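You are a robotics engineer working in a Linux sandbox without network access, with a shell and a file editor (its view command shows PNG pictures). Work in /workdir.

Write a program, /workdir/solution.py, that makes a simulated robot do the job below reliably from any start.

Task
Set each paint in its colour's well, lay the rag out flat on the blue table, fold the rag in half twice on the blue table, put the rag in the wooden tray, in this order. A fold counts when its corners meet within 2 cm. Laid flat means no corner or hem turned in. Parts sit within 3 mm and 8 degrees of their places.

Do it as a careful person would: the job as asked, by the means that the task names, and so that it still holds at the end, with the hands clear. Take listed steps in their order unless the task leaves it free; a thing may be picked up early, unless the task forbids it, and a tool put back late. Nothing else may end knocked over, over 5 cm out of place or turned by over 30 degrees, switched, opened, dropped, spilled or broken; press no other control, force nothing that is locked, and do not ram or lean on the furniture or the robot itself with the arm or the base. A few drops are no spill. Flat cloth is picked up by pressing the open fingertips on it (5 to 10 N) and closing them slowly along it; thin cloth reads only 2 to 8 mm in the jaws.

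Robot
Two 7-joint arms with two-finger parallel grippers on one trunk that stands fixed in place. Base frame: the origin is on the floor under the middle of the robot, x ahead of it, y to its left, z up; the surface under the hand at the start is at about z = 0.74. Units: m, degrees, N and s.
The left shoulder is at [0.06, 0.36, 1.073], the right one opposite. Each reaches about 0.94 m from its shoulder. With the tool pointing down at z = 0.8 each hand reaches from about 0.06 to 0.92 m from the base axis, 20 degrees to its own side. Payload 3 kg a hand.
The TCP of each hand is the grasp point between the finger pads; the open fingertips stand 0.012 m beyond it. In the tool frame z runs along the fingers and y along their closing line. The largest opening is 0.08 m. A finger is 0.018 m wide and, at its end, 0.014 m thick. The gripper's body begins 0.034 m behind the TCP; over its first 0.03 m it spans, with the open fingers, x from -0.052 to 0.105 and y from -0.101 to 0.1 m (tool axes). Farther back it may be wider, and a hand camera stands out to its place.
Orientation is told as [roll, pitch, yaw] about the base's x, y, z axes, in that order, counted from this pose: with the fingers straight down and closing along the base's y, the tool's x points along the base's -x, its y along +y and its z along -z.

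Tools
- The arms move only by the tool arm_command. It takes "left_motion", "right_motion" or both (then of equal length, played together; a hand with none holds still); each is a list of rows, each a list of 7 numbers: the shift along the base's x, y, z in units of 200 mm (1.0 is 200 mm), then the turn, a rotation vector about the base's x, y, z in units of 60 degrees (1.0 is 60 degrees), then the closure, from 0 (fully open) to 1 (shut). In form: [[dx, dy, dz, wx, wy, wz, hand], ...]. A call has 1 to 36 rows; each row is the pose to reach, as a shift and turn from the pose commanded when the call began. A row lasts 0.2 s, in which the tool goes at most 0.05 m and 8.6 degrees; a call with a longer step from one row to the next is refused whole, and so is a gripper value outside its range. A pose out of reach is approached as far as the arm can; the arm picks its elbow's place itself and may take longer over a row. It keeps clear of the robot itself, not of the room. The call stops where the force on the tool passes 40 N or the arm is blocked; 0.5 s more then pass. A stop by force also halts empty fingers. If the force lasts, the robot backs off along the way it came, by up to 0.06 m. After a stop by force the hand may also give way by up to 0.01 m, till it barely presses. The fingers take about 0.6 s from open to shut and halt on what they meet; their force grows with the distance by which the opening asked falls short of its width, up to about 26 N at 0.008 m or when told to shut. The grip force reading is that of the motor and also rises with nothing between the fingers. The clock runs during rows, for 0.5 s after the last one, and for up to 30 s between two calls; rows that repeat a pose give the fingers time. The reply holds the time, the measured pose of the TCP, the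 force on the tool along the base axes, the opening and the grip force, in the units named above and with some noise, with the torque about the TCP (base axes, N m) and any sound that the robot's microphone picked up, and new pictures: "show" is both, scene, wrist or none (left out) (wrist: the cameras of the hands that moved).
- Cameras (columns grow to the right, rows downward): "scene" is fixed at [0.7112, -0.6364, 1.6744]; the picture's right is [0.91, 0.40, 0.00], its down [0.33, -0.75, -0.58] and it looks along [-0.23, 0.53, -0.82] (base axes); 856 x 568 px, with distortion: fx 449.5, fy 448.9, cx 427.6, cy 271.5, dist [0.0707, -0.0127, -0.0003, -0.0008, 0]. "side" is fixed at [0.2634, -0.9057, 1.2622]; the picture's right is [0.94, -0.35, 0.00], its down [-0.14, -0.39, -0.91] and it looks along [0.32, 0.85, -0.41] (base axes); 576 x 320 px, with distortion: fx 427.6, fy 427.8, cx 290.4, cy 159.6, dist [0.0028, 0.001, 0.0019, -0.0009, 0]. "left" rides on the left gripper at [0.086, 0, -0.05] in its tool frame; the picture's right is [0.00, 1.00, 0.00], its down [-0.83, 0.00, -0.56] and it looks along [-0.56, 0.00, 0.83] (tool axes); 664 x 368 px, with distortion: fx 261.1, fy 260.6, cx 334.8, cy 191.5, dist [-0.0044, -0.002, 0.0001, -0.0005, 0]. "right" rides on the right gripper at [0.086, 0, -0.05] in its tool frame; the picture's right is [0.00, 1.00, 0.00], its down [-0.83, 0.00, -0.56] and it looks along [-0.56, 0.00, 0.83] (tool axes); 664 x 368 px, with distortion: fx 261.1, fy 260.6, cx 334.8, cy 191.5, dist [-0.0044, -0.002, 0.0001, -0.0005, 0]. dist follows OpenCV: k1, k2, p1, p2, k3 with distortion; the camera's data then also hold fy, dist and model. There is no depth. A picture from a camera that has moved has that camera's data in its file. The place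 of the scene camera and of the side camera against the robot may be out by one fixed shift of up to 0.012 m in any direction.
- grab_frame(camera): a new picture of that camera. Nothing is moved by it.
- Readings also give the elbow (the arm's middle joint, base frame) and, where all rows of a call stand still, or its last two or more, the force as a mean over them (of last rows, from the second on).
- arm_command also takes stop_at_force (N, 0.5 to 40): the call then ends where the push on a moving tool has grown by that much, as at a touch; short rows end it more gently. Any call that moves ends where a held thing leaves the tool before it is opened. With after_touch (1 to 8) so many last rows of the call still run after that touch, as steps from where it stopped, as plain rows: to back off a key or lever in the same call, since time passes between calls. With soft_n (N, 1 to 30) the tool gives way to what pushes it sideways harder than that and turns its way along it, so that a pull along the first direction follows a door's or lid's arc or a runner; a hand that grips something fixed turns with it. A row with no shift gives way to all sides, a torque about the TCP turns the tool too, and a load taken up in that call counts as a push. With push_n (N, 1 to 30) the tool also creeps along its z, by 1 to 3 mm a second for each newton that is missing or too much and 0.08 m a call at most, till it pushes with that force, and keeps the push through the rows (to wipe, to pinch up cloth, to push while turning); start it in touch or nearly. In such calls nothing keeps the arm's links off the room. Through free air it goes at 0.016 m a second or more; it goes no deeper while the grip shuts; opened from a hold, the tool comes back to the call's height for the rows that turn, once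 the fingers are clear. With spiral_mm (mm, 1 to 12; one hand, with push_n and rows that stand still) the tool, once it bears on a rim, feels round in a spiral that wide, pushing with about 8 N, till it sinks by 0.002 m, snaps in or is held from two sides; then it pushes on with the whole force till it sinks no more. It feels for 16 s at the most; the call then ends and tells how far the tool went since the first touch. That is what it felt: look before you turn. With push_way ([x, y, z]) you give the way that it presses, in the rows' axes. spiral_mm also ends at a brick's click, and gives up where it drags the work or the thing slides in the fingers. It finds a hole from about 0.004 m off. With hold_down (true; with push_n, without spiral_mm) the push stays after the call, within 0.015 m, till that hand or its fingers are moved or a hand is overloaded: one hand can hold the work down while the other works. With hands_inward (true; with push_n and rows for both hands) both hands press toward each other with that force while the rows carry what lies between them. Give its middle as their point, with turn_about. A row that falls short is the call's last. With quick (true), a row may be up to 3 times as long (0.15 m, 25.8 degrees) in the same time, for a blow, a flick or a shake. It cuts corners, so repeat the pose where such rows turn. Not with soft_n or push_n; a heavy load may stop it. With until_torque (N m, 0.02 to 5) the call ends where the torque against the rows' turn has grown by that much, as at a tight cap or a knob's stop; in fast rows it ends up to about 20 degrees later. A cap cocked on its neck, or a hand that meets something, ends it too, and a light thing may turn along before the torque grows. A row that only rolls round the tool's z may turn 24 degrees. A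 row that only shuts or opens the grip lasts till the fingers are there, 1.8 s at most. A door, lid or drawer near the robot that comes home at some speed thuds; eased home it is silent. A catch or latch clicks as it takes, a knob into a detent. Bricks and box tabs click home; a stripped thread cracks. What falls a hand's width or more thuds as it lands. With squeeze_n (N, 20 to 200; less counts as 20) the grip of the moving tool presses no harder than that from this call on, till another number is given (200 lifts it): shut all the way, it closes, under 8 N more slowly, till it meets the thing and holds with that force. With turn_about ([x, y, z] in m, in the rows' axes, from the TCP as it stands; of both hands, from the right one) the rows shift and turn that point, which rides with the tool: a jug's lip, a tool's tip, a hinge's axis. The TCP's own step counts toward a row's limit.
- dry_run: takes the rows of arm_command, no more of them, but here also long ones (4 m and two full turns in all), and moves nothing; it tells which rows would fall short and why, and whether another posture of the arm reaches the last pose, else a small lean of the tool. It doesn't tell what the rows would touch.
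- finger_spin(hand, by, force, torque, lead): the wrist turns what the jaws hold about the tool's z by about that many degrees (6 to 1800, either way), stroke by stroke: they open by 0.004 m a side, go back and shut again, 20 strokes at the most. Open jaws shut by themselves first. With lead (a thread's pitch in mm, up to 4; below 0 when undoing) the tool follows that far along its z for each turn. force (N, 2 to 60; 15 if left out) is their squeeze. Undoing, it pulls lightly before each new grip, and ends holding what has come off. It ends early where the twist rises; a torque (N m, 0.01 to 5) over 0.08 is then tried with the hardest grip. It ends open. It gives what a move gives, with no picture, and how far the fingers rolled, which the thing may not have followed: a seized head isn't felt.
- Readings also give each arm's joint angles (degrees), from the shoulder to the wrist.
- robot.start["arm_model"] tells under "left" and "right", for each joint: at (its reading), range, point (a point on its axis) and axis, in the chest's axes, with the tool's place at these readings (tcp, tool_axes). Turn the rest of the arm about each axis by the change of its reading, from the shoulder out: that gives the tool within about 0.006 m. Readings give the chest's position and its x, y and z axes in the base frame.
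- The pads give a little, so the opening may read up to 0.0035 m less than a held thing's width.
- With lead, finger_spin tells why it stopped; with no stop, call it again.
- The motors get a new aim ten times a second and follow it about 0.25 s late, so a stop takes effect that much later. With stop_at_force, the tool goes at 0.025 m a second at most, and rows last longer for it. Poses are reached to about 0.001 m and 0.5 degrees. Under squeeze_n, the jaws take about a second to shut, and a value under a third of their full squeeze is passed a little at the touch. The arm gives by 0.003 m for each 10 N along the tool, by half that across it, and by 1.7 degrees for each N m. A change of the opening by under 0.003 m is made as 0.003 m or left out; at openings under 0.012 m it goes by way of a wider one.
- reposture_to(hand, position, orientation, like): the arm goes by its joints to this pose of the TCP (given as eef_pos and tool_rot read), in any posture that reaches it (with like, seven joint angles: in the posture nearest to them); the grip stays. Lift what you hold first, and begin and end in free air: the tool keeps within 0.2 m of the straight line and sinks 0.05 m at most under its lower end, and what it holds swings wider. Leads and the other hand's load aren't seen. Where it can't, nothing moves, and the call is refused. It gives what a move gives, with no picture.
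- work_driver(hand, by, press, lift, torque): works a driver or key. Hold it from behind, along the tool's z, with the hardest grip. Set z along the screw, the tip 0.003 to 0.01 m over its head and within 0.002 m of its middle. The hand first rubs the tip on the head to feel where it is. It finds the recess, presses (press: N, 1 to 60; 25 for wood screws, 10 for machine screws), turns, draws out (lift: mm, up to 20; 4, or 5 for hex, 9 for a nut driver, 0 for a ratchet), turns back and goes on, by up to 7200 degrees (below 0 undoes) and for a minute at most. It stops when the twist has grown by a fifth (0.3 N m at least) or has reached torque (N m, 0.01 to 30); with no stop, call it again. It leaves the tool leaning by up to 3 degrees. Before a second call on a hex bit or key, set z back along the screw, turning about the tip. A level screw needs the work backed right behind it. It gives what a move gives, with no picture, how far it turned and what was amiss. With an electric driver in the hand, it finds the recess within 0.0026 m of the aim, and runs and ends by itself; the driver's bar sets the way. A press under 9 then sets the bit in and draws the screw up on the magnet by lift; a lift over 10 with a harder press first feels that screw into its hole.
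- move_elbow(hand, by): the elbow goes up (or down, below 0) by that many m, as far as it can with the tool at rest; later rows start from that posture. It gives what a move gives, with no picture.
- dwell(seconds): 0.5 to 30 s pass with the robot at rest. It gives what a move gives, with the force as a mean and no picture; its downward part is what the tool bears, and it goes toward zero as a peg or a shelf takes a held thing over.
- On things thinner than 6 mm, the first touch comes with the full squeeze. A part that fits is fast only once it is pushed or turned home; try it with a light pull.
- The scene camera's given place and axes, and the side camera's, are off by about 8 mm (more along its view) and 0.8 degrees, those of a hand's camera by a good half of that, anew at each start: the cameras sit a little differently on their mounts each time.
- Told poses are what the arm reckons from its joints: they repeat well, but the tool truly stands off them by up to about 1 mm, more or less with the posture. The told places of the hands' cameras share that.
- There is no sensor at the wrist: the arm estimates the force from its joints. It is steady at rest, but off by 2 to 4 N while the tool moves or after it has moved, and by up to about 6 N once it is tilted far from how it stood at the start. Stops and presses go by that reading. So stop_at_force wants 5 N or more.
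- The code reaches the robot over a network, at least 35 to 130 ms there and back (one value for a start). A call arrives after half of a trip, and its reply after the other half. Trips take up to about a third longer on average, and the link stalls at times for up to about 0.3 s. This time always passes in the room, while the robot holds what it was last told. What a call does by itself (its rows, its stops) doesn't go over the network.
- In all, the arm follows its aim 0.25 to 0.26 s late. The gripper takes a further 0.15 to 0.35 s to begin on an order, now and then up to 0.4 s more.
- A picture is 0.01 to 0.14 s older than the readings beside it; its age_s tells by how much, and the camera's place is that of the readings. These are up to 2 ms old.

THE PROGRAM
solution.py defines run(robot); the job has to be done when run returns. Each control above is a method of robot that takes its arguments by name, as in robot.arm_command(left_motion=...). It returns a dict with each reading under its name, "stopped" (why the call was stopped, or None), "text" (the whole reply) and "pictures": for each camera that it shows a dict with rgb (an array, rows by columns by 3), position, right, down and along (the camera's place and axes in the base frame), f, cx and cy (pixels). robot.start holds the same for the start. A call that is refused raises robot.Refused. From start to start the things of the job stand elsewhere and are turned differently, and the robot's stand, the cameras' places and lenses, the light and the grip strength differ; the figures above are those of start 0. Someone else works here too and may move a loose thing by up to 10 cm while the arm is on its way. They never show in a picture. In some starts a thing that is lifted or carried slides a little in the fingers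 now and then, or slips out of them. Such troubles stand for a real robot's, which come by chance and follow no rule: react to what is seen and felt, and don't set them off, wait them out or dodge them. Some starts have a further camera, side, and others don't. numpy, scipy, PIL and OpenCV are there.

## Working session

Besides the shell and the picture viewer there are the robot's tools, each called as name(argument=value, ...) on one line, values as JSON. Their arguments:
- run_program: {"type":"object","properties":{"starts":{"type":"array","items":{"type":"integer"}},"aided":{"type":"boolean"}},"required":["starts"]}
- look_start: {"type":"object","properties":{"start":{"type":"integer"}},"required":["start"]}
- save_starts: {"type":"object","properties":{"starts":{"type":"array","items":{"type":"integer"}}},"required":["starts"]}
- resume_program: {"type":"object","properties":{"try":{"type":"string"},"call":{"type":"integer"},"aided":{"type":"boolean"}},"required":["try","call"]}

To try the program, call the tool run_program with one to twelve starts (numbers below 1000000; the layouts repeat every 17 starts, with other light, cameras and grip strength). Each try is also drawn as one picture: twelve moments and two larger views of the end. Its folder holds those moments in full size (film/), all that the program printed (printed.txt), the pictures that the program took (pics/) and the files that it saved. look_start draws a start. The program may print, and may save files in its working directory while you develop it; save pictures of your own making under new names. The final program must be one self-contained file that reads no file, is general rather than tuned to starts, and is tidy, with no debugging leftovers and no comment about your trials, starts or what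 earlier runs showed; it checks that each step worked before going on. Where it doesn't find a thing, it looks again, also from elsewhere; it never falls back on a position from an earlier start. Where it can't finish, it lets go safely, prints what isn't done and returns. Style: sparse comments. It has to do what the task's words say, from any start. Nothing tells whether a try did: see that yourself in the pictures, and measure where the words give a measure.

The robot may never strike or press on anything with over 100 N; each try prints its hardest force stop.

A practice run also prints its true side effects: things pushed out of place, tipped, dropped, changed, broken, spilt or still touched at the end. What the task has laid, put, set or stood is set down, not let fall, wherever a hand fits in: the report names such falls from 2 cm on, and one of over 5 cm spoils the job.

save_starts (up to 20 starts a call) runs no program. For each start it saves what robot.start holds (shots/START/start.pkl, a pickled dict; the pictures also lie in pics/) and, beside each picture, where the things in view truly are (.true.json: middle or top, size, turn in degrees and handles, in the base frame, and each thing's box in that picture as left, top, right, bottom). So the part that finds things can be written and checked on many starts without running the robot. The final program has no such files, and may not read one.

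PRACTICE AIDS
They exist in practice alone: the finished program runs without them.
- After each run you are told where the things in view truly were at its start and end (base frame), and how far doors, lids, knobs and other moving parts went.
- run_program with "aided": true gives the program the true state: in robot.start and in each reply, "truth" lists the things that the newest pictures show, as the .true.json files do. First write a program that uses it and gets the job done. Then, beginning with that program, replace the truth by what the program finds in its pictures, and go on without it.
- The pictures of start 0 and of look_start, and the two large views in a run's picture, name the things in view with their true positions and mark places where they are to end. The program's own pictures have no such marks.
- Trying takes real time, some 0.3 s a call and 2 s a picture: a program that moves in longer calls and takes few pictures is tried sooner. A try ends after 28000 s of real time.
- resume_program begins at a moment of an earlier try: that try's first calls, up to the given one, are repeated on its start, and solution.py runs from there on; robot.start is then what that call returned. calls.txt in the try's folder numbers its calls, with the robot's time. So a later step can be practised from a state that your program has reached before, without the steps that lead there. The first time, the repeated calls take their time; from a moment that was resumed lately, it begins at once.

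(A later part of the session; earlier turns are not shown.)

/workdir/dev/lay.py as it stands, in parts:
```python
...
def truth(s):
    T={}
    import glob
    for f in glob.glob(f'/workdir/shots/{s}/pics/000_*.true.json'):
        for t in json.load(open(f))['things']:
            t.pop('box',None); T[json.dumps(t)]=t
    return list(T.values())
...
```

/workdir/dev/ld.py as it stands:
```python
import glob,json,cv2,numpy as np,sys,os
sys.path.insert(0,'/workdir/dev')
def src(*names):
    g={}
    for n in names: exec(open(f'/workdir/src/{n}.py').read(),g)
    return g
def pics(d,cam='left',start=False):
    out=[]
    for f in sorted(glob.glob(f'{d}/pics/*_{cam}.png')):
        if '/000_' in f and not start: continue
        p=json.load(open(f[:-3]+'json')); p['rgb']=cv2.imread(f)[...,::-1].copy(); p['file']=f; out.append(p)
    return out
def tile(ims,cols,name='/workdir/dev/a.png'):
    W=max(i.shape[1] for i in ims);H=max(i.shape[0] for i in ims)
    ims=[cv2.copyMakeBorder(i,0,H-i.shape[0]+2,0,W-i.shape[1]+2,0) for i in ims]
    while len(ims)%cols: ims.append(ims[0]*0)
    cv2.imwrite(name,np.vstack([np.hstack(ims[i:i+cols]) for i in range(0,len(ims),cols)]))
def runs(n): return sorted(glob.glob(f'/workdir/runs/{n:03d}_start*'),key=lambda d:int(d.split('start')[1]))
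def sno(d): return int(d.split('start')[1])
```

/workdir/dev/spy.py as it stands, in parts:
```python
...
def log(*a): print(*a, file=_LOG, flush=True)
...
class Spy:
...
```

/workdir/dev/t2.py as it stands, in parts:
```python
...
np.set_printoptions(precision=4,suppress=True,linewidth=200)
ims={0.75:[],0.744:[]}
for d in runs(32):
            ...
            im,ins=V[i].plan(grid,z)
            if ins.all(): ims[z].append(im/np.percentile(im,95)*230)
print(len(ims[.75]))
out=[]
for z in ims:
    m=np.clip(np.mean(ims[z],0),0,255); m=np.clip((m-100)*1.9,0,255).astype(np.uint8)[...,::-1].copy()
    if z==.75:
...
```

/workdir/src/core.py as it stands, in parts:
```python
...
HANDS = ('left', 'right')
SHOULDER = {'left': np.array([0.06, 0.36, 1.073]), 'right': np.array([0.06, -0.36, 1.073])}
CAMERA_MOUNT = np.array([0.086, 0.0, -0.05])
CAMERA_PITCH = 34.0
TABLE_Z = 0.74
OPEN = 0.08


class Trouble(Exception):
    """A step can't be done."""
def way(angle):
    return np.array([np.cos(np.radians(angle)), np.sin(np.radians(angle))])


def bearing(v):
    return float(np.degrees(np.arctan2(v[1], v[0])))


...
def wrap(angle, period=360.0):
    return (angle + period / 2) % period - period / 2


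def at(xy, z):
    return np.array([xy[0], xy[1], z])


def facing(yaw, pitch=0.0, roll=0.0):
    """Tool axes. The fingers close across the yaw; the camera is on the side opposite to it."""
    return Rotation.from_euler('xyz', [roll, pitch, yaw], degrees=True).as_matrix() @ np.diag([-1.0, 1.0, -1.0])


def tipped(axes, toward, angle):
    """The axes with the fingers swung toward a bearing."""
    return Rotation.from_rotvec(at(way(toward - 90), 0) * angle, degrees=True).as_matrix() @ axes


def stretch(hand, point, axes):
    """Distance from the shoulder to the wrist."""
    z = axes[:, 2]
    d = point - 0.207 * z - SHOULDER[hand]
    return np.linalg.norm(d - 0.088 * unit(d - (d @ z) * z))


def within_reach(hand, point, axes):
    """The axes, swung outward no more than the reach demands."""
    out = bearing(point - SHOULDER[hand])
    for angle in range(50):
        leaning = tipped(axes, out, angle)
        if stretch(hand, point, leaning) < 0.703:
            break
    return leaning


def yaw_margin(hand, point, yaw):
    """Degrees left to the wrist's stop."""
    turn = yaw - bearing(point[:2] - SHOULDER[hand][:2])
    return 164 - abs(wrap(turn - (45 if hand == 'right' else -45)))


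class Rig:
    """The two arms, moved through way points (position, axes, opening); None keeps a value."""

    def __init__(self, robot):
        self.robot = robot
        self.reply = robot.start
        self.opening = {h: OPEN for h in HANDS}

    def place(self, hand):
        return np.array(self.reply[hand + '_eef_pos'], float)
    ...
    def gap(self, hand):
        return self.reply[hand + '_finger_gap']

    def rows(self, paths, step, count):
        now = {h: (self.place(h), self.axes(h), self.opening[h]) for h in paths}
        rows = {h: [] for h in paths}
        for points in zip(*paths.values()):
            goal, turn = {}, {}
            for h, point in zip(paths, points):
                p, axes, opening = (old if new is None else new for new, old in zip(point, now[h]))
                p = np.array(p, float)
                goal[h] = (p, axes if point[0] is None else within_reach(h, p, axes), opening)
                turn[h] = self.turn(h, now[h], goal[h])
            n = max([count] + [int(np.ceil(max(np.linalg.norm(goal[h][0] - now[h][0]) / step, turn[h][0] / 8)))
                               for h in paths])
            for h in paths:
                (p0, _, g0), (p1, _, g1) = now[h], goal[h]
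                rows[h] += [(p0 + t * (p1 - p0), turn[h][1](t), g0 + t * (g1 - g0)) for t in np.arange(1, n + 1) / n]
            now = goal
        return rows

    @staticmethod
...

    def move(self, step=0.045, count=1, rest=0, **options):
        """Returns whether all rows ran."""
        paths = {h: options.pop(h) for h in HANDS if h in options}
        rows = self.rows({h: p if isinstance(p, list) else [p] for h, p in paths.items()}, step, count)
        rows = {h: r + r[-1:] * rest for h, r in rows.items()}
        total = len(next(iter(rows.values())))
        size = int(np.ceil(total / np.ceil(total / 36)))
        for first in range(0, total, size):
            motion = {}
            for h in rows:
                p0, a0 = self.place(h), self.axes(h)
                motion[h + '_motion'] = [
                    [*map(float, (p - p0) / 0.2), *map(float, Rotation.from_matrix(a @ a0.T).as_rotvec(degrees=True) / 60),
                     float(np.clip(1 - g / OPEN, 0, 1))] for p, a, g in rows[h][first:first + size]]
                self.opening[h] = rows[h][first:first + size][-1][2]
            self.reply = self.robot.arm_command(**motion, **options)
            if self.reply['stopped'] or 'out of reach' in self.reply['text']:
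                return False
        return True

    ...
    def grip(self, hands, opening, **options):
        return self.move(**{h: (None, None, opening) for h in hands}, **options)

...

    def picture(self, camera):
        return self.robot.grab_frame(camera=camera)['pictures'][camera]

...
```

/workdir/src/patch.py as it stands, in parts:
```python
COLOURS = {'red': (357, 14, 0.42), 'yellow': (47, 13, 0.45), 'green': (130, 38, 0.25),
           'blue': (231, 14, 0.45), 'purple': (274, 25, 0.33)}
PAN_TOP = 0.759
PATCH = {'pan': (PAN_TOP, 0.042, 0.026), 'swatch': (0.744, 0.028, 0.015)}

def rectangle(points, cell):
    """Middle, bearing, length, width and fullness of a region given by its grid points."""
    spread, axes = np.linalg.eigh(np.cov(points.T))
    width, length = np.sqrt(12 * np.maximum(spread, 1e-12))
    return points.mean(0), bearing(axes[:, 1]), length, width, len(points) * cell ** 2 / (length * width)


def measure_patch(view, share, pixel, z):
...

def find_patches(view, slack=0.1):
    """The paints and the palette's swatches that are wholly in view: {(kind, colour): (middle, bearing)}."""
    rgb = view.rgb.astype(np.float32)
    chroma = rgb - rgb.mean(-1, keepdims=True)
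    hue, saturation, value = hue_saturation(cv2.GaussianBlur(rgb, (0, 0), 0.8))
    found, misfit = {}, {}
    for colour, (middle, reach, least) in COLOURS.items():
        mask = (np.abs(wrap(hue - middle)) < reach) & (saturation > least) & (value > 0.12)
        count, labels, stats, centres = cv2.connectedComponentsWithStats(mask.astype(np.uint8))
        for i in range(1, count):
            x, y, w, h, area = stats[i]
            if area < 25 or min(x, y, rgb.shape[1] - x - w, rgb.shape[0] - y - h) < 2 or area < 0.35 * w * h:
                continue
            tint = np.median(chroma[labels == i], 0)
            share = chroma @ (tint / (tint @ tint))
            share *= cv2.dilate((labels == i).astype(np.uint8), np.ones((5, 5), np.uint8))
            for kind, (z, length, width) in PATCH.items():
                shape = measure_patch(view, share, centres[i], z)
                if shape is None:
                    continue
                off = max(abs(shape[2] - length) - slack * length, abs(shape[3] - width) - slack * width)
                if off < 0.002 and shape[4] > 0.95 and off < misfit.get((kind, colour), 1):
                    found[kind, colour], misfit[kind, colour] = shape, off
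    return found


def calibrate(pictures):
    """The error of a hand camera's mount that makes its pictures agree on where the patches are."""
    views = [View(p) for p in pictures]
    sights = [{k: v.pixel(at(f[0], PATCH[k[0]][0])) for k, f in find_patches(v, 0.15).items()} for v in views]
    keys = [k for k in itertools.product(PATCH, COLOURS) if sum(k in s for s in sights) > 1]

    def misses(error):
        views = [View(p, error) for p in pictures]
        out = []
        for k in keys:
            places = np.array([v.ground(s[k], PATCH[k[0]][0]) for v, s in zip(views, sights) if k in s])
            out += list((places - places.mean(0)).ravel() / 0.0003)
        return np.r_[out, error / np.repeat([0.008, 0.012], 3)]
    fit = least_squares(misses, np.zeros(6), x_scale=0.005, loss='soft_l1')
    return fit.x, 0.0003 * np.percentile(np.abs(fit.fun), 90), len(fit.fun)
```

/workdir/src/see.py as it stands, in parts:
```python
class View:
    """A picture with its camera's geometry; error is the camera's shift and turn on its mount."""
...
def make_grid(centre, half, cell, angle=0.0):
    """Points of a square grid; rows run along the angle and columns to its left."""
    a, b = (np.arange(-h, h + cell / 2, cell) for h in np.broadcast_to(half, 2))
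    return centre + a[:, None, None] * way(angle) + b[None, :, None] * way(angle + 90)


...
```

View /workdir/dev/a.png

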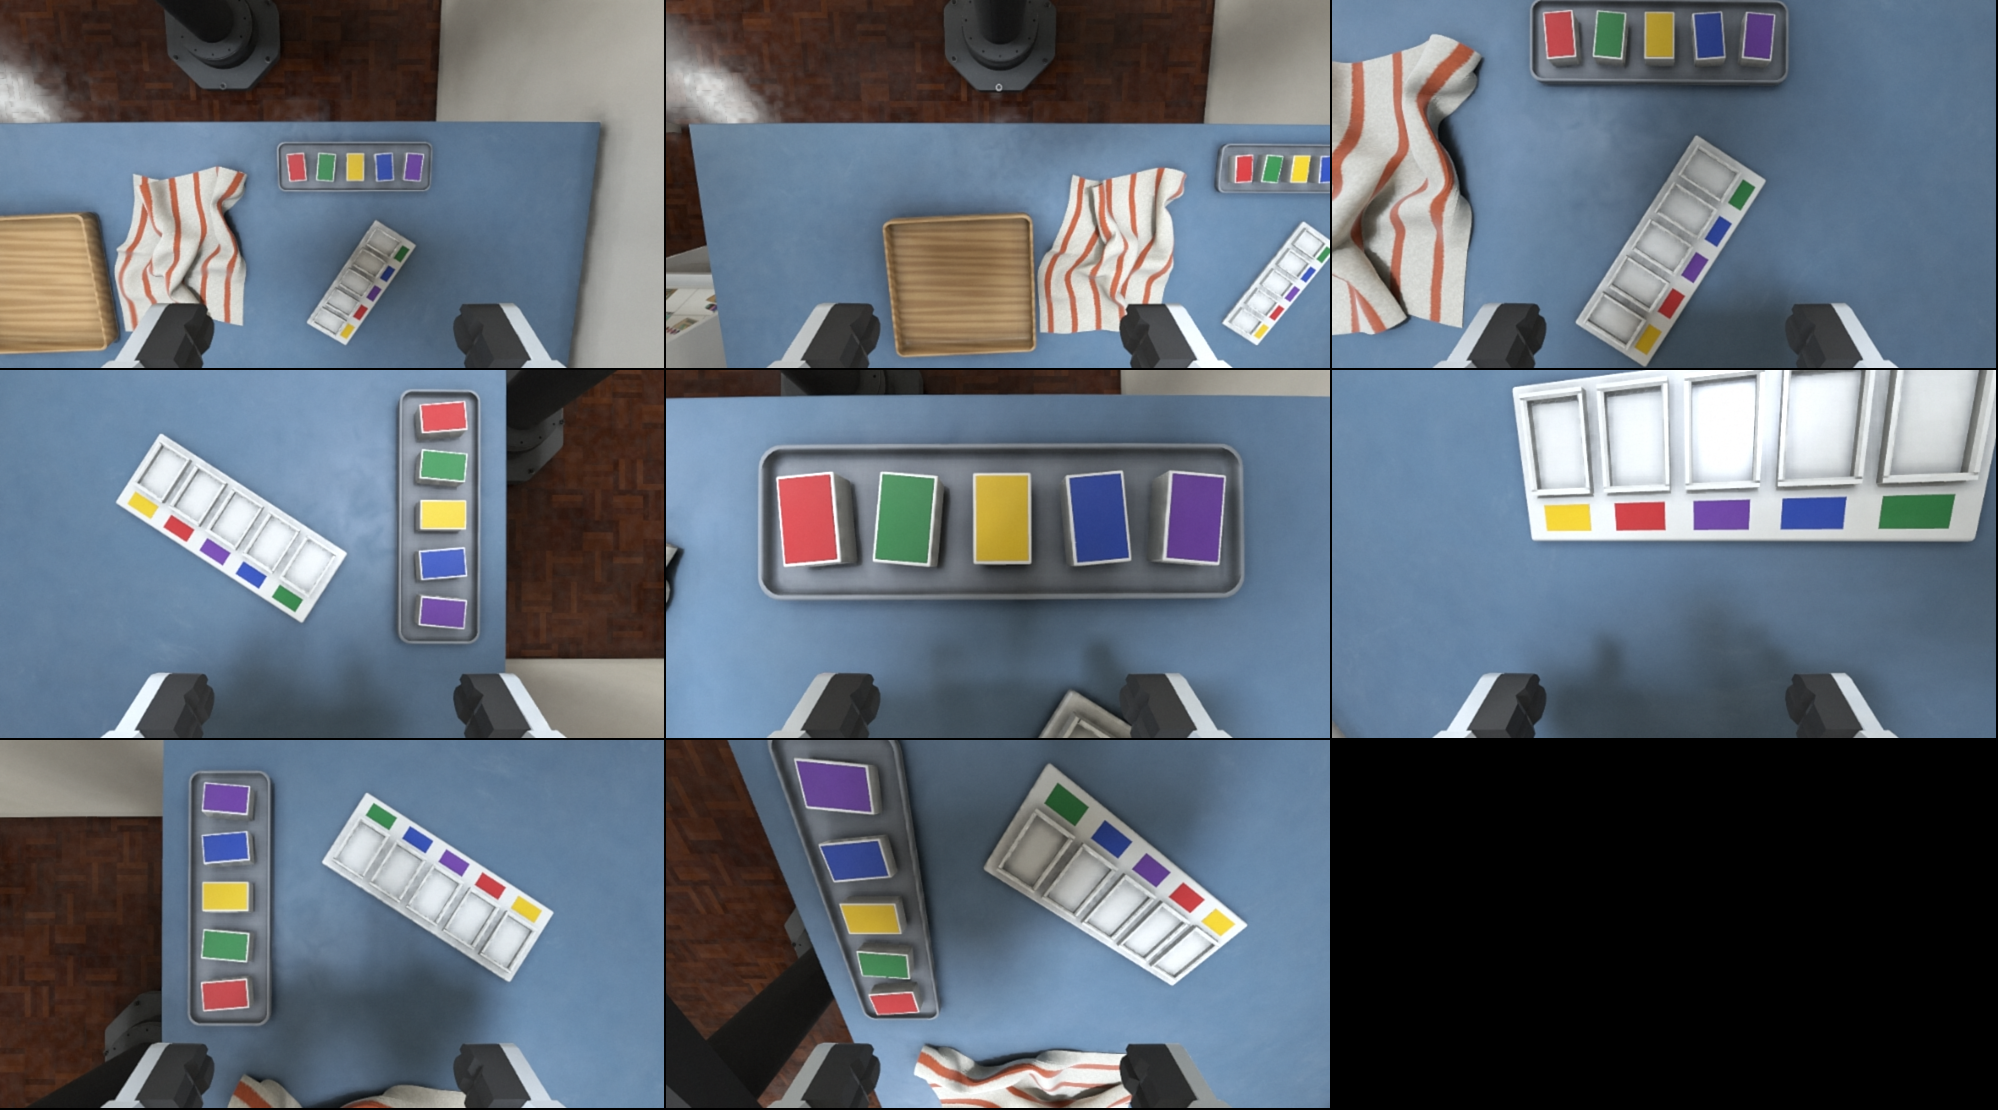

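```bash
cd /workdir && sed -i 's/ims={0.75:\[\],0.744:\[\]}/ims={0.75:0,0.744:0};N={0.75:0,0.744:0}/; s/if ins.all(): ims\[z\].append(im\/np.percentile(im,95)\*230)/if ins.all(): ims[z]=ims[z]+(im\/np.percentile(im[::9,::9],95)*230).astype(np.float32);N[z]+=1/; s/print(len(ims\[.75\]))/print(N)/; s/np.mean(ims\[z\],0)/ims[z]\/N[z]/' dev/t2.py && python dev/t2.py
```

```text
0 {'pan': np.float64(0.7589), 'swatch': np.float64(0.7453)}
1 {'pan': np.float64(0.7583), 'swatch': np.float64(0.7445)}
2 {'pan': np.float64(0.7587), 'swatch': np.float64(0.7443)}
3 {'pan': np.float64(0.7584), 'swatch': np.float64(0.7446)}
4 {'pan': np.float64(0.7588), 'swatch': np.float64(0.7451)}
6 {'pan': np.float64(0.7586), 'swatch': np.float64(0.7447)}
7 {'pan': np.float64(0.7584), 'swatch': np.float64(0.7445)}
9 {'pan': np.float64(0.7584), 'swatch': np.float64(0.7445)}
11 {'pan': np.float64(0.7585), 'swatch': np.float64(0.7445)}
12 {'pan': np.float64(0.7586), 'swatch': np.float64(0.7445)}
13 {'pan': np.float64(0.7585), 'swatch': np.float64(0.7449)}
15 {'pan': np.float64(0.7588), 'swatch': np.float64(0.7445)}
{0.75: 39, 0.744: 39}
rows [(-21.2, 70), (-20.8, 87), (-20.2, 104), (-19.8, 123), (-19.2, 144), (-18.8, 154), (-18.2, 155), (-17.8, 151), (-17.2, 146), (-16.8, 148), (-16.2, 164), (-15.8, 189), (-15.2, 205), (-14.8, 208), (-14.2, 201), (-13.8, 187), (-13.2, 172), (-12.8, 157), (-12.2, 140), (-11.8, 128), (-11.2, 130), (-10.8, 137), (-10.2, 145), (-9.8, 154), (-9.2, 161), (-8.8, 167), (-8.2, 172), (-7.8, 177), (-7.2, 181), (-6.8, 185), (-6.2, 189), (-5.8, 193), (-5.2, 196), (-4.8, 198), (-4.2, 200), (-3.8, 201), (-3.2, 203), (-2.8, 204), (-2.2, 205), (-1.8, 205), (-1.2, 206), (-0.8, 206), (-0.2, 206), (0.2, 206), (0.8, 206), (1.2, 207), (1.8, 207), (2.2, 207), (2.8, 208), (3.2, 208), (3.8, 208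), (4.2, 209), (4.8, 209), (5.2, 209), (5.8, 209), (6.2, 209), (6.8, 209), (7.2, 210), (7.8, 210), (8.2, 210), (8.8, 210), (9.2, 210), (9.8, 210), (10.2, 210), (10.8, 210), (11.2, 210), (11.8, 210), (12.2, 210), (12.8, 209), (13.2, 209), (13.8, 209), (14.2, 209), (14.8, 209), (15.2, 208), (15.8, 208), (16.2, 208), (16.8, 208), (17.2, 207), (17.8, 207), (18.2, 207), (18.8, 206), (19.2, 206), (19.8, 205), (20.2, 205), (20.8, 204), (21.2, 204), (21.8, 203), (22.2, 202), (22.8, 201), (23.2, 199), (23.8, 198), (24.2, 196), (24.8, 194), (25.2, 191), (25.8, 187), (26.2, 183), (26.8, 178), (27.2, 173), (27.8, 168), (28.2, 162), (28.8, 155), (29.2, 146), (29.8, 132), (30.2, 119), (30.8, 118), (31.2, 131), (31.8, 149), (32.2, 167), (32.8, 182), (33.2, 197), (33.8, 205), (34.2, 206), (34.8, 196), (35.2, 177), (35.8, 160), (36.2, 154), (36.8, 155), (37.2, 156), (37.8, 152), (38.2, 141), (38.8, 125), (39.2, 113), (39.8, 103), (40.2, 92), (40.8, 79), (41.2, 63), (41.8, 50), (42.2, 38), (42.8, 28), (43.2, 23), (43.8, 20), (44.2, 18), (44.8, 19)]
cols [(-22.5, 109), (-22.0, 112), (-21.5, 114), (-21.0, 115), (-20.5, 114), (-20.0, 112), (-19.5, 110), (-19.0, 109), (-18.5, 116), (-18.0, 135), (-17.5, 165), (-17.0, 192), (-16.5, 204), (-16.0, 201), (-15.5, 186), (-15.0, 171), (-14.5, 158), (-14.0, 149), (-13.5, 146), (-13.0, 145), (-12.5, 149), (-12.0, 155), (-11.5, 163), (-11.0, 169), (-10.5, 175), (-10.0, 179), (-9.5, 184), (-9.0, 188), (-8.5, 191), (-8.0, 195), (-7.5, 198), (-7.0, 200), (-6.5, 203), (-6.0, 204), (-5.5, 206), (-5.0, 207), (-4.5, 208), (-4.0, 209), (-3.5, 209), (-3.0, 209), (-2.5, 210), (-2.0, 210), (-1.5, 210), (-1.0, 211), (-0.5, 211), (0.0, 211), (0.5, 211), (1.0, 211), (1.5, 211), (2.0, 211), (2.5, 211), (3.0, 211), (3.5, 211), (4.0, 210), (4.5, 209), (5.0, 209), (5.5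, 208), (6.0, 206), (6.5, 205), (7.0, 203), (7.5, 200), (8.0, 197), (8.5, 194), (9.0, 190), (9.5, 186), (10.0, 181), (10.5, 176), (11.0, 170), (11.5, 162), (12.0, 153), (12.5, 144), (13.0, 139), (13.5, 139), (14.0, 145), (14.5, 162), (15.0, 177), (15.5, 192), (16.0, 204), (16.5, 206), (17.0, 195), (17.5, 170), (18.0, 141), (18.5, 123), (19.0, 116), (19.5, 114), (20.0, 115), (20.5, 116), (21.0, 115), (21.5, 114), (22.0, 111)]
```

View /workdir/dev/a.png

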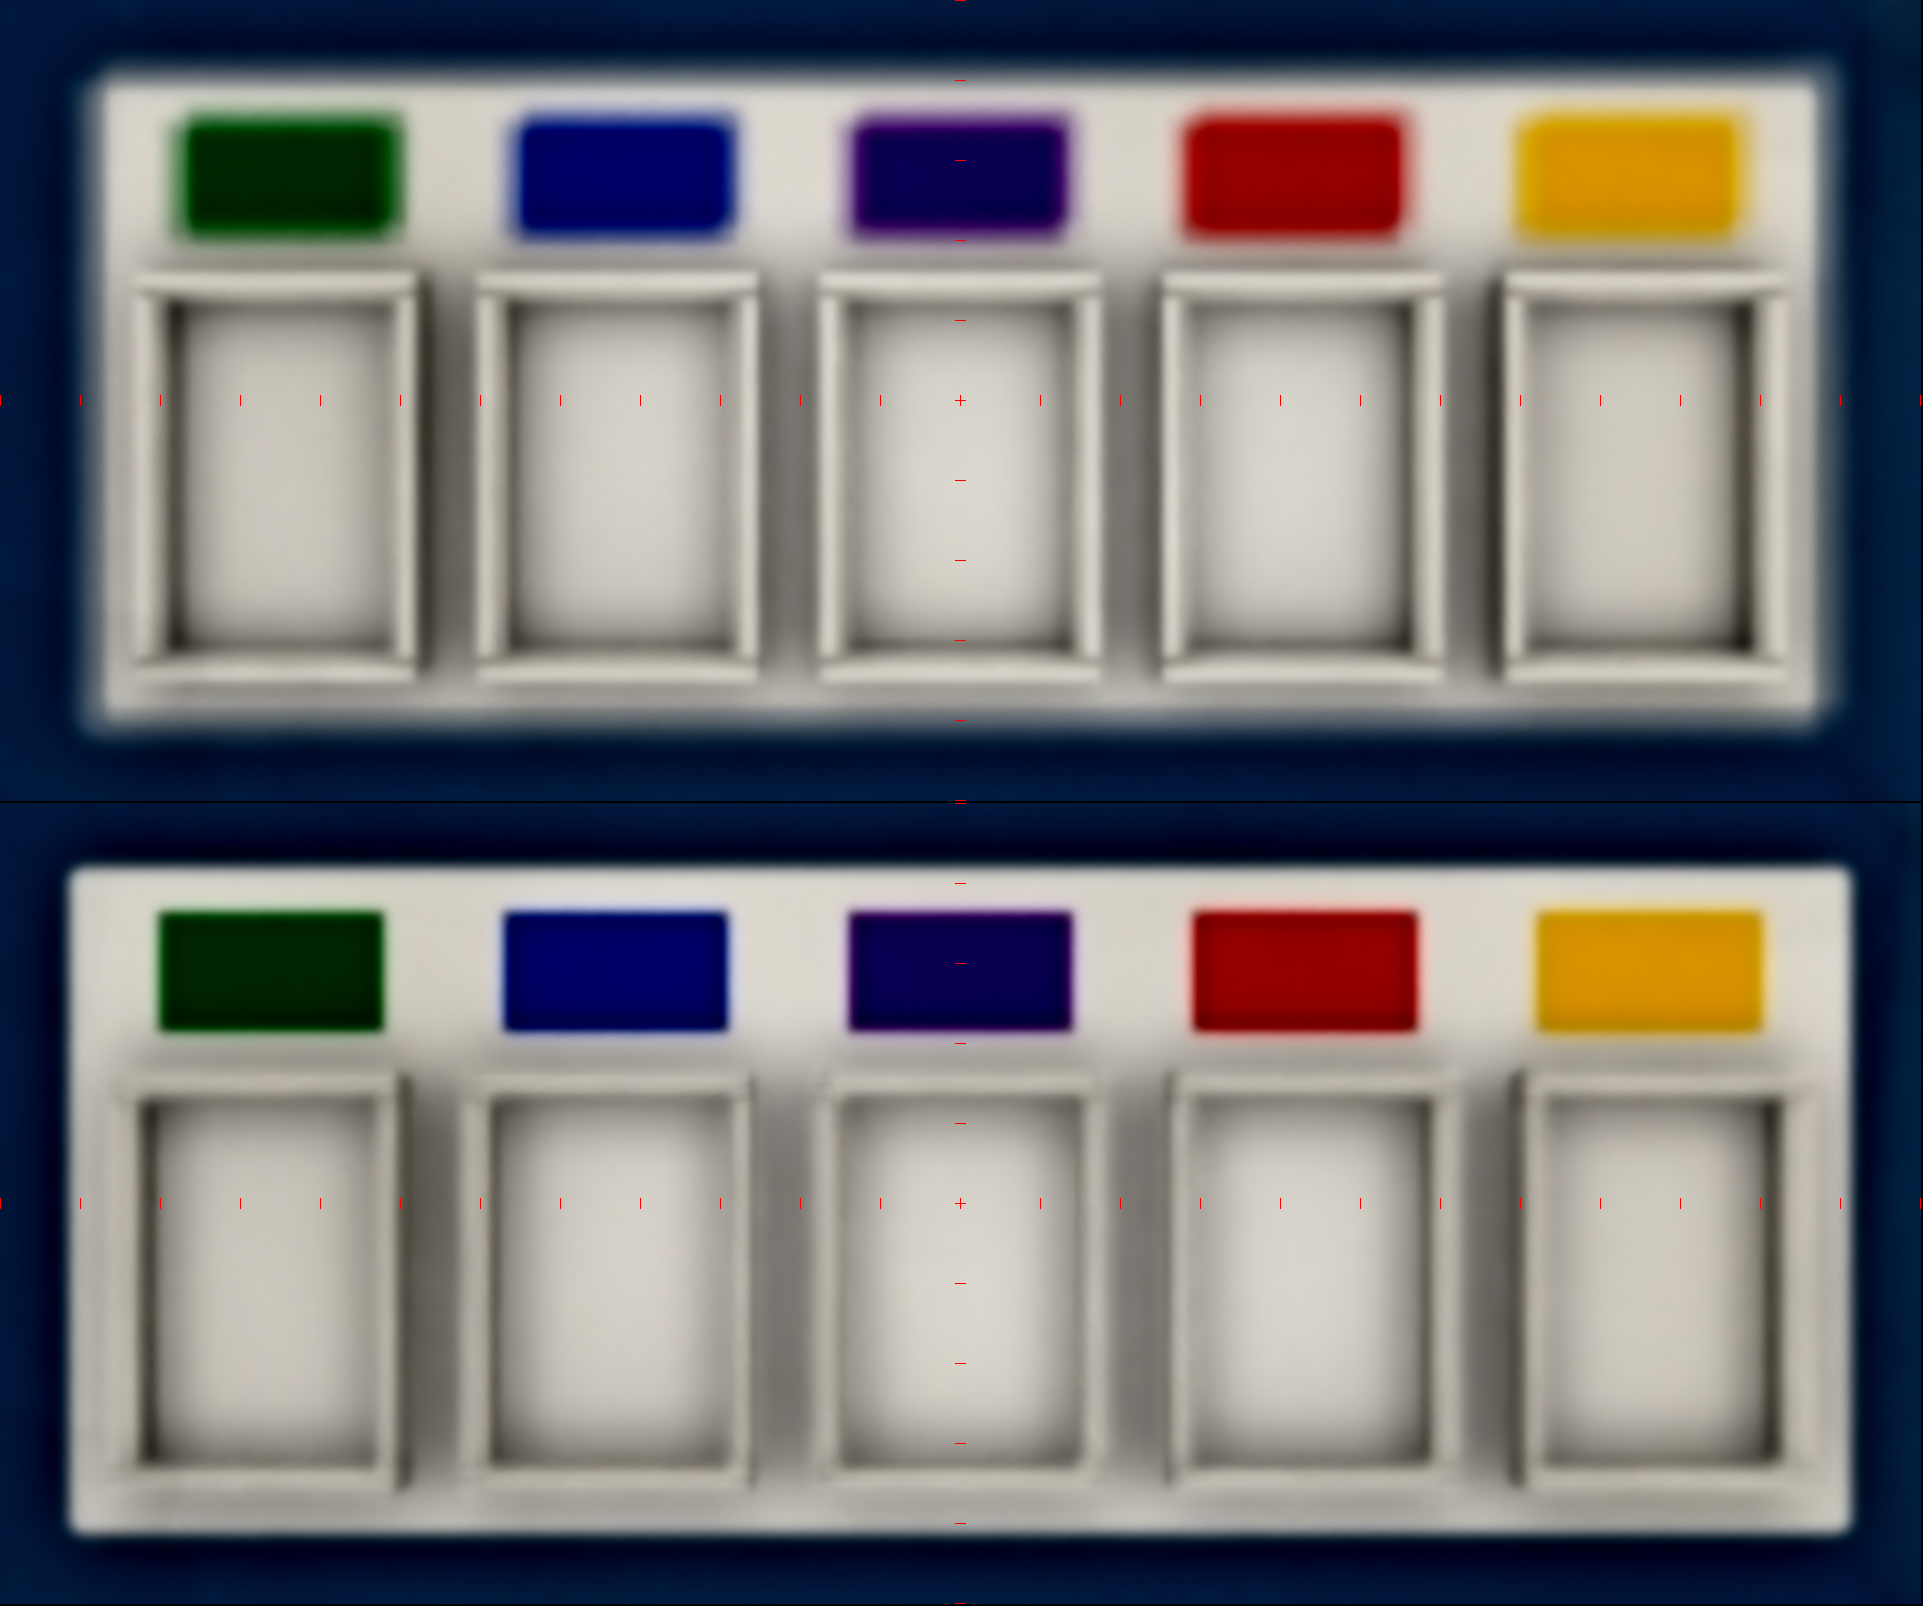

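```bash
cd /workdir && cat > dev/t3.py <<'EOF'
from ld import *
from lay import truth
g=src('core','see','patch'); globals().update(g)
for s in range(17):
    T=truth(s); pal=[t for t in T if t['name']=='enamel palette'][0]; gt=[t for t in T if t['name']=='grey paint tray'][0]
    a=pal['yaw']; W=[np.array(pal['centre'][:2])+0.043*k*way(a)+0.0096*way(a+90) for k in (2,1,0,-1,-2)]
    out=[]
    for w in W:
        best=None
        for yaw in (a,a+180):
            for p in sorted(range(-20,41),key=abs):
                if stretch('left',at(w,0.765),facing(yaw,p))<0.705: 
                    if best is None or abs(p)<abs(best[0]): best=(p,round(wrap(yaw)))
                    break
        out.append((round(float(np.linalg.norm(w-[.06,.36])),2),best))
    print(s,pal['centre'][:2],a,gt['centre'][:2],gt['yaw'],[o for o in out if o[0]>0.76], max(o[0] for o in out))
EOF
python dev/t3.py
```

```text
0 [0.623, 0.586] 150.0 [0.438, 0.526] -86.0 [] 0.66
1 [0.578, 0.441] -78.0 [0.404, 0.49] -69.0 [] 0.55
2 [0.778, 0.439] 165.0 [0.573, 0.366] -85.0 [(0.8, (5, 165))] 0.8
3 [0.725, 0.496] 147.0 [0.518, 0.484] -90.0 [] 0.74
4 [0.721, 0.623] 96.0 [0.531, 0.595] -88.0 [] 0.73
5 [0.686, 0.438] 100.0 [0.531, 0.524] -98.0 [] 0.63
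6 [0.499, 0.372] 59.0 [0.314, 0.455] -86.0 [] 0.48
7 [0.63, 0.363] -29.0 [0.429, 0.368] -81.0 [] 0.65
8 [0.585, 0.395] -96.0 [0.461, 0.417] -96.0 [] 0.56
9 [0.653, 0.397] -96.0 [0.494, 0.487] -103.0 [] 0.62
10 [0.577, 0.557] 84.0 [0.419, 0.531] -83.0 [] 0.59
11 [0.632, 0.472] -14.0 [0.429, 0.47] -98.0 [] 0.67
12 [0.667, 0.545] -101.0 [0.533, 0.552] -87.0 [] 0.69
13 [0.621, 0.31] 88.0 [0.469, 0.42] -76.0 [] 0.56
14 [0.63, 0.506] 105.0 [0.443, 0.534] -98.0 [] 0.59
15 [0.669, 0.414] 155.0 [0.461, 0.435] -89.0 [] 0.68
16 [0.633, 0.579] -103.0 [0.483, 0.574] -86.0 [] 0.67
```

```bash
cd /workdir && python - <<'EOF'
import re
s=open('src/core.py').read()
a=s.index("    def rows(self"); b=s.index("    def move(self")
new='''    def rows(self, paths, step, count):
        now = {h: (self.place(h), self.axes(h), self.opening[h]) for h in paths}
        rows = {h: [] for h in paths}
        for points in zip(*paths.values()):
            goal = {h: [old if new is None else new for new, old in zip(point, now[h])] for h, point in zip(paths, points)}
            n = max([count] + [int(np.ceil(np.linalg.norm(goal[h][0] - now[h][0]) / step)) for h in paths])
            while True:
                part = {h: between(h, now[h], goal[h], n) for h in paths}
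                turn = max(angle_between(a[1], b[1]) for h in paths for a, b in zip([now[h]] + part[h], part[h]))
                if turn < 8.3:
                    break
                n = max(n + 1, int(n * min(turn / 8.3, 2)))
            for h in paths:
                rows[h] += part[h]
                now[h] = part[h][-1]
        return rows

'''
s=s[:a]+new+s[b:]
s=s.replace('''class Rig:''','''def angle_between(a, b):
    return np.degrees(np.arccos(np.clip((np.trace(a @ b.T) - 1) / 2, -1, 1)))


def between(hand, start, goal, count):
    """Poses on the way to a goal, turning the way round that the wrist can go."""
    def numbers(point, axes, opening):
        roll, pitch, yaw = Rotation.from_matrix(axes @ facing(0)).as_euler('xyz', degrees=True)
        middle = free_yaw(hand, point)
        return np.r_[point, middle + wrap(yaw - middle), pitch, roll, opening]
    a, b = numbers(*start), numbers(goal[0], within_reach(hand, goal[0], goal[1]), goal[2])
    steps = [a + (b - a) * (i + 1) / count for i in range(count)]
    return [(s[:3], within_reach(hand, s[:3], facing(*s[3:6])), s[6]) for s in steps]


class Rig:''')
a=s.index("def within_reach"); b=s.index("def angle_between")
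s=s[:a]+'''def within_reach(hand, point, axes):
    """The axes, swung outward no more than the reach demands."""
    out = bearing(point - SHOULDER[hand])
    leaning = axes
    for angle in np.arange(0.5, 50, 0.5):
        if stretch(hand, point, leaning) < FULL_STRETCH:
            break
        leaning = tipped(axes, out, angle)
    return leaning


def free_yaw(hand, point):
    """The yaw at the middle of the wrist's range."""
    return bearing(point[:2] - SHOULDER[hand][:2]) + (45 if hand == 'right' else -45)


def yaw_margin(hand, point, yaw):
    """Degrees left to the wrist's stop."""
    return 164 - abs(wrap(yaw - free_yaw(hand, point)))


'''+s[b:]
s=s.replace("OPEN = 0.08\n","OPEN = 0.08\nFULL_STRETCH = 0.703\n")
s=s.replace('''                p0, a0 = self.place(h), self.axes(h)
''','''                p0, a0 = self.place(h), self.axes(h)
''')
s=s.replace('''        self.opening = {h: OPEN for h in HANDS}
''','''        self.opening = {h: OPEN for h in HANDS}
        self.camera_error = {h: np.zeros(6) for h in HANDS}
''')
a=s.index("    def picture(self")
s=s[:a]+'''    def view(self, hand):
        return View(self.robot.grab_frame(camera=hand)['pictures'][hand], self.camera_error[hand])

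    def look(self, hand, spot, height, yaw, forward=0.0, opening=OPEN):
        """A picture of a spot on the table; the camera looks down and some degrees forward."""
        place = at(spot - way(yaw) * height * (np.tan(np.radians(forward)) - 0.1), TABLE_Z + height)
        axes = facing(yaw, CAMERA_PITCH - forward)
        for _ in range(2):
            axes = within_reach(hand, place - axes @ CAMERA_MOUNT, axes)
        self.travel(hand, place - axes @ CAMERA_MOUNT, axes, opening)
        return self.view(hand)

    def travel(self, hand, point, axes, opening=None, over=0.84):
        """To a pose, keeping above a height on the way."""
        here = self.place(hand)
        path = [(point, axes, opening)]
        if here[2] < over - 0.005:
            path.insert(0, (at(here, over), None, None))
        if point[2] < over - 0.005:
            path.insert(-1, (at(point, over), axes, opening))
        return self.move(**{hand: path}, rest=1)
'''
s=s.replace("np.array(p, float)","np.array(p, float)")
open('src/core.py','w').write(s)

s=open('src/patch.py').read()
s=s.replace("{'pan': (PAN_TOP, 0.042, 0.026), 'swatch': (0.744, 0.028, 0.015)}","{'pan': (PAN_TOP, 0.0405, 0.0245), 'swatch': (0.7445, 0.0275, 0.0145)}").replace("PAN_TOP = 0.759","PAN_TOP = 0.7585")
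s=s.replace("def find_patches(view, slack=0.1):","def find_patches(view, slack=0.0, lifted=0.0):")
s=s.replace("{(kind, colour): (middle, bearing)}","{(kind, colour): (middle, bearing, ...)}")
s=s.replace("measure_patch(view, share, centres[i], z)","measure_patch(view, share, centres[i], z + lifted * (kind == 'pan'))")
s=s.replace("0.0003 * np.percentile(np.abs(fit.fun), 90), len(fit.fun)","0.0003 * np.percentile(np.abs(fit.fun), 90) if len(fit.fun) > 30 else np.inf")
s=s.replace('''def calibrate(pictures):
    """The error of a hand camera's mount that makes its pictures agree on where the patches are."""
    views = [View(p) for p in pictures]
''','''def calibrate(views):
    """The error of a hand camera's mount that makes its views agree on the patches, and what is left."""
''').replace('''        views = [View(p, error) for p in pictures]
''','''        righted = [View(v.picture, error) for v in views]
''').replace("for v, s in zip(views, sights) if k in s","for v, s in zip(righted, sights) if k in s")
open('src/patch.py','w').write(s)
EOF
cat > src/paints.py <<'EOF'


WELL_OFFSET = 0.0386
PAN_LENGTH = 0.044
PAN_GRIP_Z = 0.7645
PAN_CARRY_Z = 0.792
SEARCH_SPOTS = np.array([[0.57, 0.45], [0.70, 0.60], [0.45, 0.30], [0.70, 0.20], [0.45, 0.70], [0.57, 0.0]])


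class Palette:
    """The row of swatches; the wells lie to the left of its bearing."""

    def __init__(self, view, patches):
        spots = np.array([patches['swatch', c][0] for c in COLOURS])
        self.middle, self.angle = rectangle(spots, 1)[:2]
        white = [view.plan(make_grid(self.middle + side * 0.04 * way(self.angle + 90), (0.1, 0.024), 0.002, self.angle),
                           TABLE_Z)[0].min(-1).mean() for side in (1, -1)]
        self.angle += 180 * (white[1] > white[0])
        self.along = dict(zip(COLOURS, (spots - self.middle) @ way(self.angle)))

    def well(self, colour):
        return self.middle + self.along[colour] * way(self.angle) + WELL_OFFSET * way(self.angle + 90)

    def update(self, view, patches):
        seen = [c for c in COLOURS if ('swatch', c) in patches]
        if not seen:
            return False
        spots = np.array([patches['swatch', c][0] for c in seen])
        along = np.array([self.along[c] for c in seen])
        weights = np.array([np.linalg.norm(at(s, TABLE_Z) - view.origin) ** -4 for s in spots])
        weights /= weights.sum()
        if len(seen) > 1:
            self.angle = bearing((weights * (along - weights @ along)) @ spots)
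        else:
            self.angle += wrap(patches['swatch', seen[0]][1] - self.angle, 180)
        self.middle = weights @ (spots - along[:, None] * way(self.angle))
        return True

    def holds(self, colour, pan):
        return np.linalg.norm(pan[0] - self.well(colour)) < 0.002 and abs(wrap(pan[1] - self.angle - 90, 180)) < 4


class Painter:
    """Sets the paints in their wells with the left hand."""

    def __init__(self, rig):
        self.rig = rig
        self.palette = None
        self.pans = {}

    def note(self, view, slack=0.0):
        patches = find_patches(view, slack)
        self.pans.update({c: patches['pan', c] for c in COLOURS if ('pan', c) in patches})
        if self.palette:
            self.palette.update(view, patches)
        return patches

    def calibrate(self):
        rig = self.rig
        for spot in SEARCH_SPOTS:
            view = rig.look('left', spot, 0.45, 0, 8)
            patches = find_patches(view, 0.15)
            if len(patches) < 4:
                continue
            middle = np.mean([p[0] for p in patches.values()], 0)
            views = [view] + [rig.look('left', middle, height, yaw, forward)
                              for height, yaw, forward in ((0.26, 70, 0), (0.2, 0, 25), (0.26, -90, 0))]
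            error, left = calibrate(views)
            log('calib', error, left)
            if left > 0.001:
                continue
            rig.camera_error['left'] = error
            for view in (View(v.picture, error) for v in views):
                patches = self.note(view)
                if all(('swatch', c) in patches for c in COLOURS):
                    self.palette = Palette(view, patches)
            if self.palette:
                return
        raise Trouble("the paints and the palette weren't found")

    def search(self, colour):
        """Looks for a paint, first where it was last seen."""
        spots = [self.pans[colour][0]] if colour in self.pans else []
        for spot, height, yaw in ([(s, 0.26, y) for s in spots + [self.palette.middle] for y in (0, -90)]
                                  + [(s, 0.4, 0) for s in SEARCH_SPOTS]):
            if ('pan', colour) in self.note(self.rig.look('left', spot, height, yaw), 0.1):
                return True
        return False

    def plan(self, colour):
        """Yaws at the paint and at its well, and the least pitch with which the hand gets to both."""
        (spot, angle), well = self.pans[colour][:2], self.palette.well(colour)
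        options = []
        for take, put in itertools.product((angle + 90, angle - 90), (self.palette.angle, self.palette.angle + 180)):
            ends = ((spot, take), (well, put))
            margin = min(yaw_margin('left', p, yaw) for p, yaw in ends)
            for pitch in range(-14, 30, 2):
                if all(stretch('left', at(p, PAN_GRIP_Z - 0.004), facing(yaw, pitch)) < FULL_STRETCH for p, yaw in ends):
                    options.append((10 * abs(pitch) + 0.3 * abs(wrap(take - put)) - min(margin, 50) + 500 * (margin < 8),
                                    take, put, pitch))
        if not options:
            raise Trouble(f'the {colour} paint or its well is out of reach')
        return min(options)[1:]

    def take(self, colour):
        """Returns the yaw and pitch for the well once the paint is in the hand."""
        rig = self.rig
        for _ in range(4):
            aim = self.pans[colour][0]
            take, put, pitch = self.plan(colour)
            rig.travel('left', at(aim, 0.8), facing(take, pitch), 0.062, over=0.8)
            if ('pan', colour) not in self.note(rig.view('left'), 0.1):
                if not self.search(colour):
                    raise Trouble(f"the {colour} paint wasn't found")
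            elif np.linalg.norm(self.pans[colour][0] - aim) < 0.005:
                break
        else:
            return None
        spot, angle = self.pans[colour][:2]
        log('pan', colour, self.pans[colour], take, put, pitch)
        axes = facing(take + wrap(angle + 90 - take, 180), pitch)
        rig.move(left=(at(spot, 0.782), axes, None), rest=1)
        if rig.move(left=(at(spot, PAN_GRIP_Z + abs(pitch) * 0.00015), axes, None), stop_at_force=8):
            rig.grip(['left'], 0.047)
            rig.grip(['left'], 0.03, rest=2, squeeze_n=24)
            if abs(rig.gap('left') - PAN_LENGTH) < 0.005:
                return put, pitch
        self.let_go()
        return None

    def let_go(self):
        self.rig.grip(['left'], 0.056, rest=1)
        self.rig.move(left=(at(self.rig.place('left'), 0.8), None, None), rest=1)

    def put(self, colour, yaw, pitch):
        rig, palette = self.rig, self.palette
        level = rig.place('left')[2]
        log('held', find_patches(rig.view('left'), 0.1).get(('pan', colour)), rig.place('left'))
        rig.move(left=(at(rig.place('left'), PAN_CARRY_Z), None, None), step=0.015)
        spot, yaw_off = np.zeros(2), 0
        for _ in range(4):
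            aim = palette.well(colour)
            yaw += wrap(palette.angle - yaw, 180)
            rig.move(left=(at(aim, PAN_CARRY_Z), facing(yaw, pitch), None), step=0.03, rest=1)
            view = rig.view('left')
            patches = find_patches(view, 0.0, rig.place('left')[2] - level)
            log('over', patches, rig.place('left'))
            if rig.gap('left') < 0.036:
                return self.let_go()
            if not palette.update(view, patches):
                palette.update(*self.look_holding(yaw, pitch))
            elif np.linalg.norm(palette.well(colour) - aim) < 0.005:
                break
        well, here = palette.well(colour), rig.place('left')[:2]
        pan = patches.get(('pan', colour), (here, yaw + 90))
        aim = well + here - pan[0]
        axes = facing(yaw + wrap(palette.angle + 90 - pan[1], 180), pitch)
        log('well', well, 'offset', pan[0] - here, wrap(pan[1] - yaw - 90, 180))
        rig.move(left=(at(aim, level + 0.011), axes, None), step=0.015, rest=1)
        rig.move(left=(at(aim, level - 0.002), axes, None), stop_at_force=6)
        log('seat', rig.place('left')[2] - level)
        self.let_go()

    def look_holding(self, yaw, pitch):
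        self.rig.move(left=(at(self.rig.place('left') - 0.03 * at(way(yaw), 0), 0.88), None, None), rest=1)
        view = self.rig.view('left')
        return view, find_patches(view, 0.05)

    def unset(self):
        """The colours that are not in their wells."""
        wrong = set(COLOURS)
        for height, turn in ((0.18, 90), (0.22, 0)):
            middle = self.palette.middle + 0.02 * way(self.palette.angle + 90)
            yaw = free_yaw('left', middle) + wrap(self.palette.angle + turn - free_yaw('left', middle), 180)
            patches = self.note(self.rig.look('left', middle, height, yaw))
            if any(kind == 'swatch' for kind, _ in patches):
                wrong -= {c for c in COLOURS if ('pan', c) in patches and self.palette.holds(c, patches['pan', c])}
            log('check', {c: np.round((patches['pan', c][0] - self.palette.well(c)) * 1000, 1) for c in COLOURS if ('pan', c) in patches})
            if not wrong:
                break
        return [c for c in COLOURS if c in wrong]

    def set_all(self):
        self.calibrate()
        todo = list(COLOURS)
        for _ in range(5):
            for colour in todo:
                if colour not in self.pans and not self.search(colour):
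                    raise Trouble(f"the {colour} paint wasn't found")
                hold = self.take(colour)
                if hold:
                    self.put(colour, *hold)
            todo = self.unset()
            if not todo:
                return
        raise Trouble('not in their wells: ' + ', '.join(todo))
EOF
cat > dev/p1.py <<'EOF'

def run(robot):
    robot = Spy(robot); rig = Rig(robot)
    rig.move(right=(np.array([0.35, -0.48, 1.05]), facing(60), None))
    p = Painter(rig)
    try: p.set_all()
    except Trouble as e: print('trouble', e)
    robot.grab_frame(camera='scene')
EOF
cat > mk.sh <<'EOF'
#!/bin/bash
# mk.sh devfile
cd /workdir; cat src/core.py src/see.py src/patch.py src/paints.py $(ls src/table.py src/rag.py src/cloth.py 2>/dev/null) dev/spy.py dev/$1.py > solution.py; python -m pyflakes solution.py 2>/dev/null; python -c "import ast;ast.parse(open('/workdir/solution.py').read())"
EOF
chmod +x mk.sh; ./mk.sh p1
```

```text
(no output)
```

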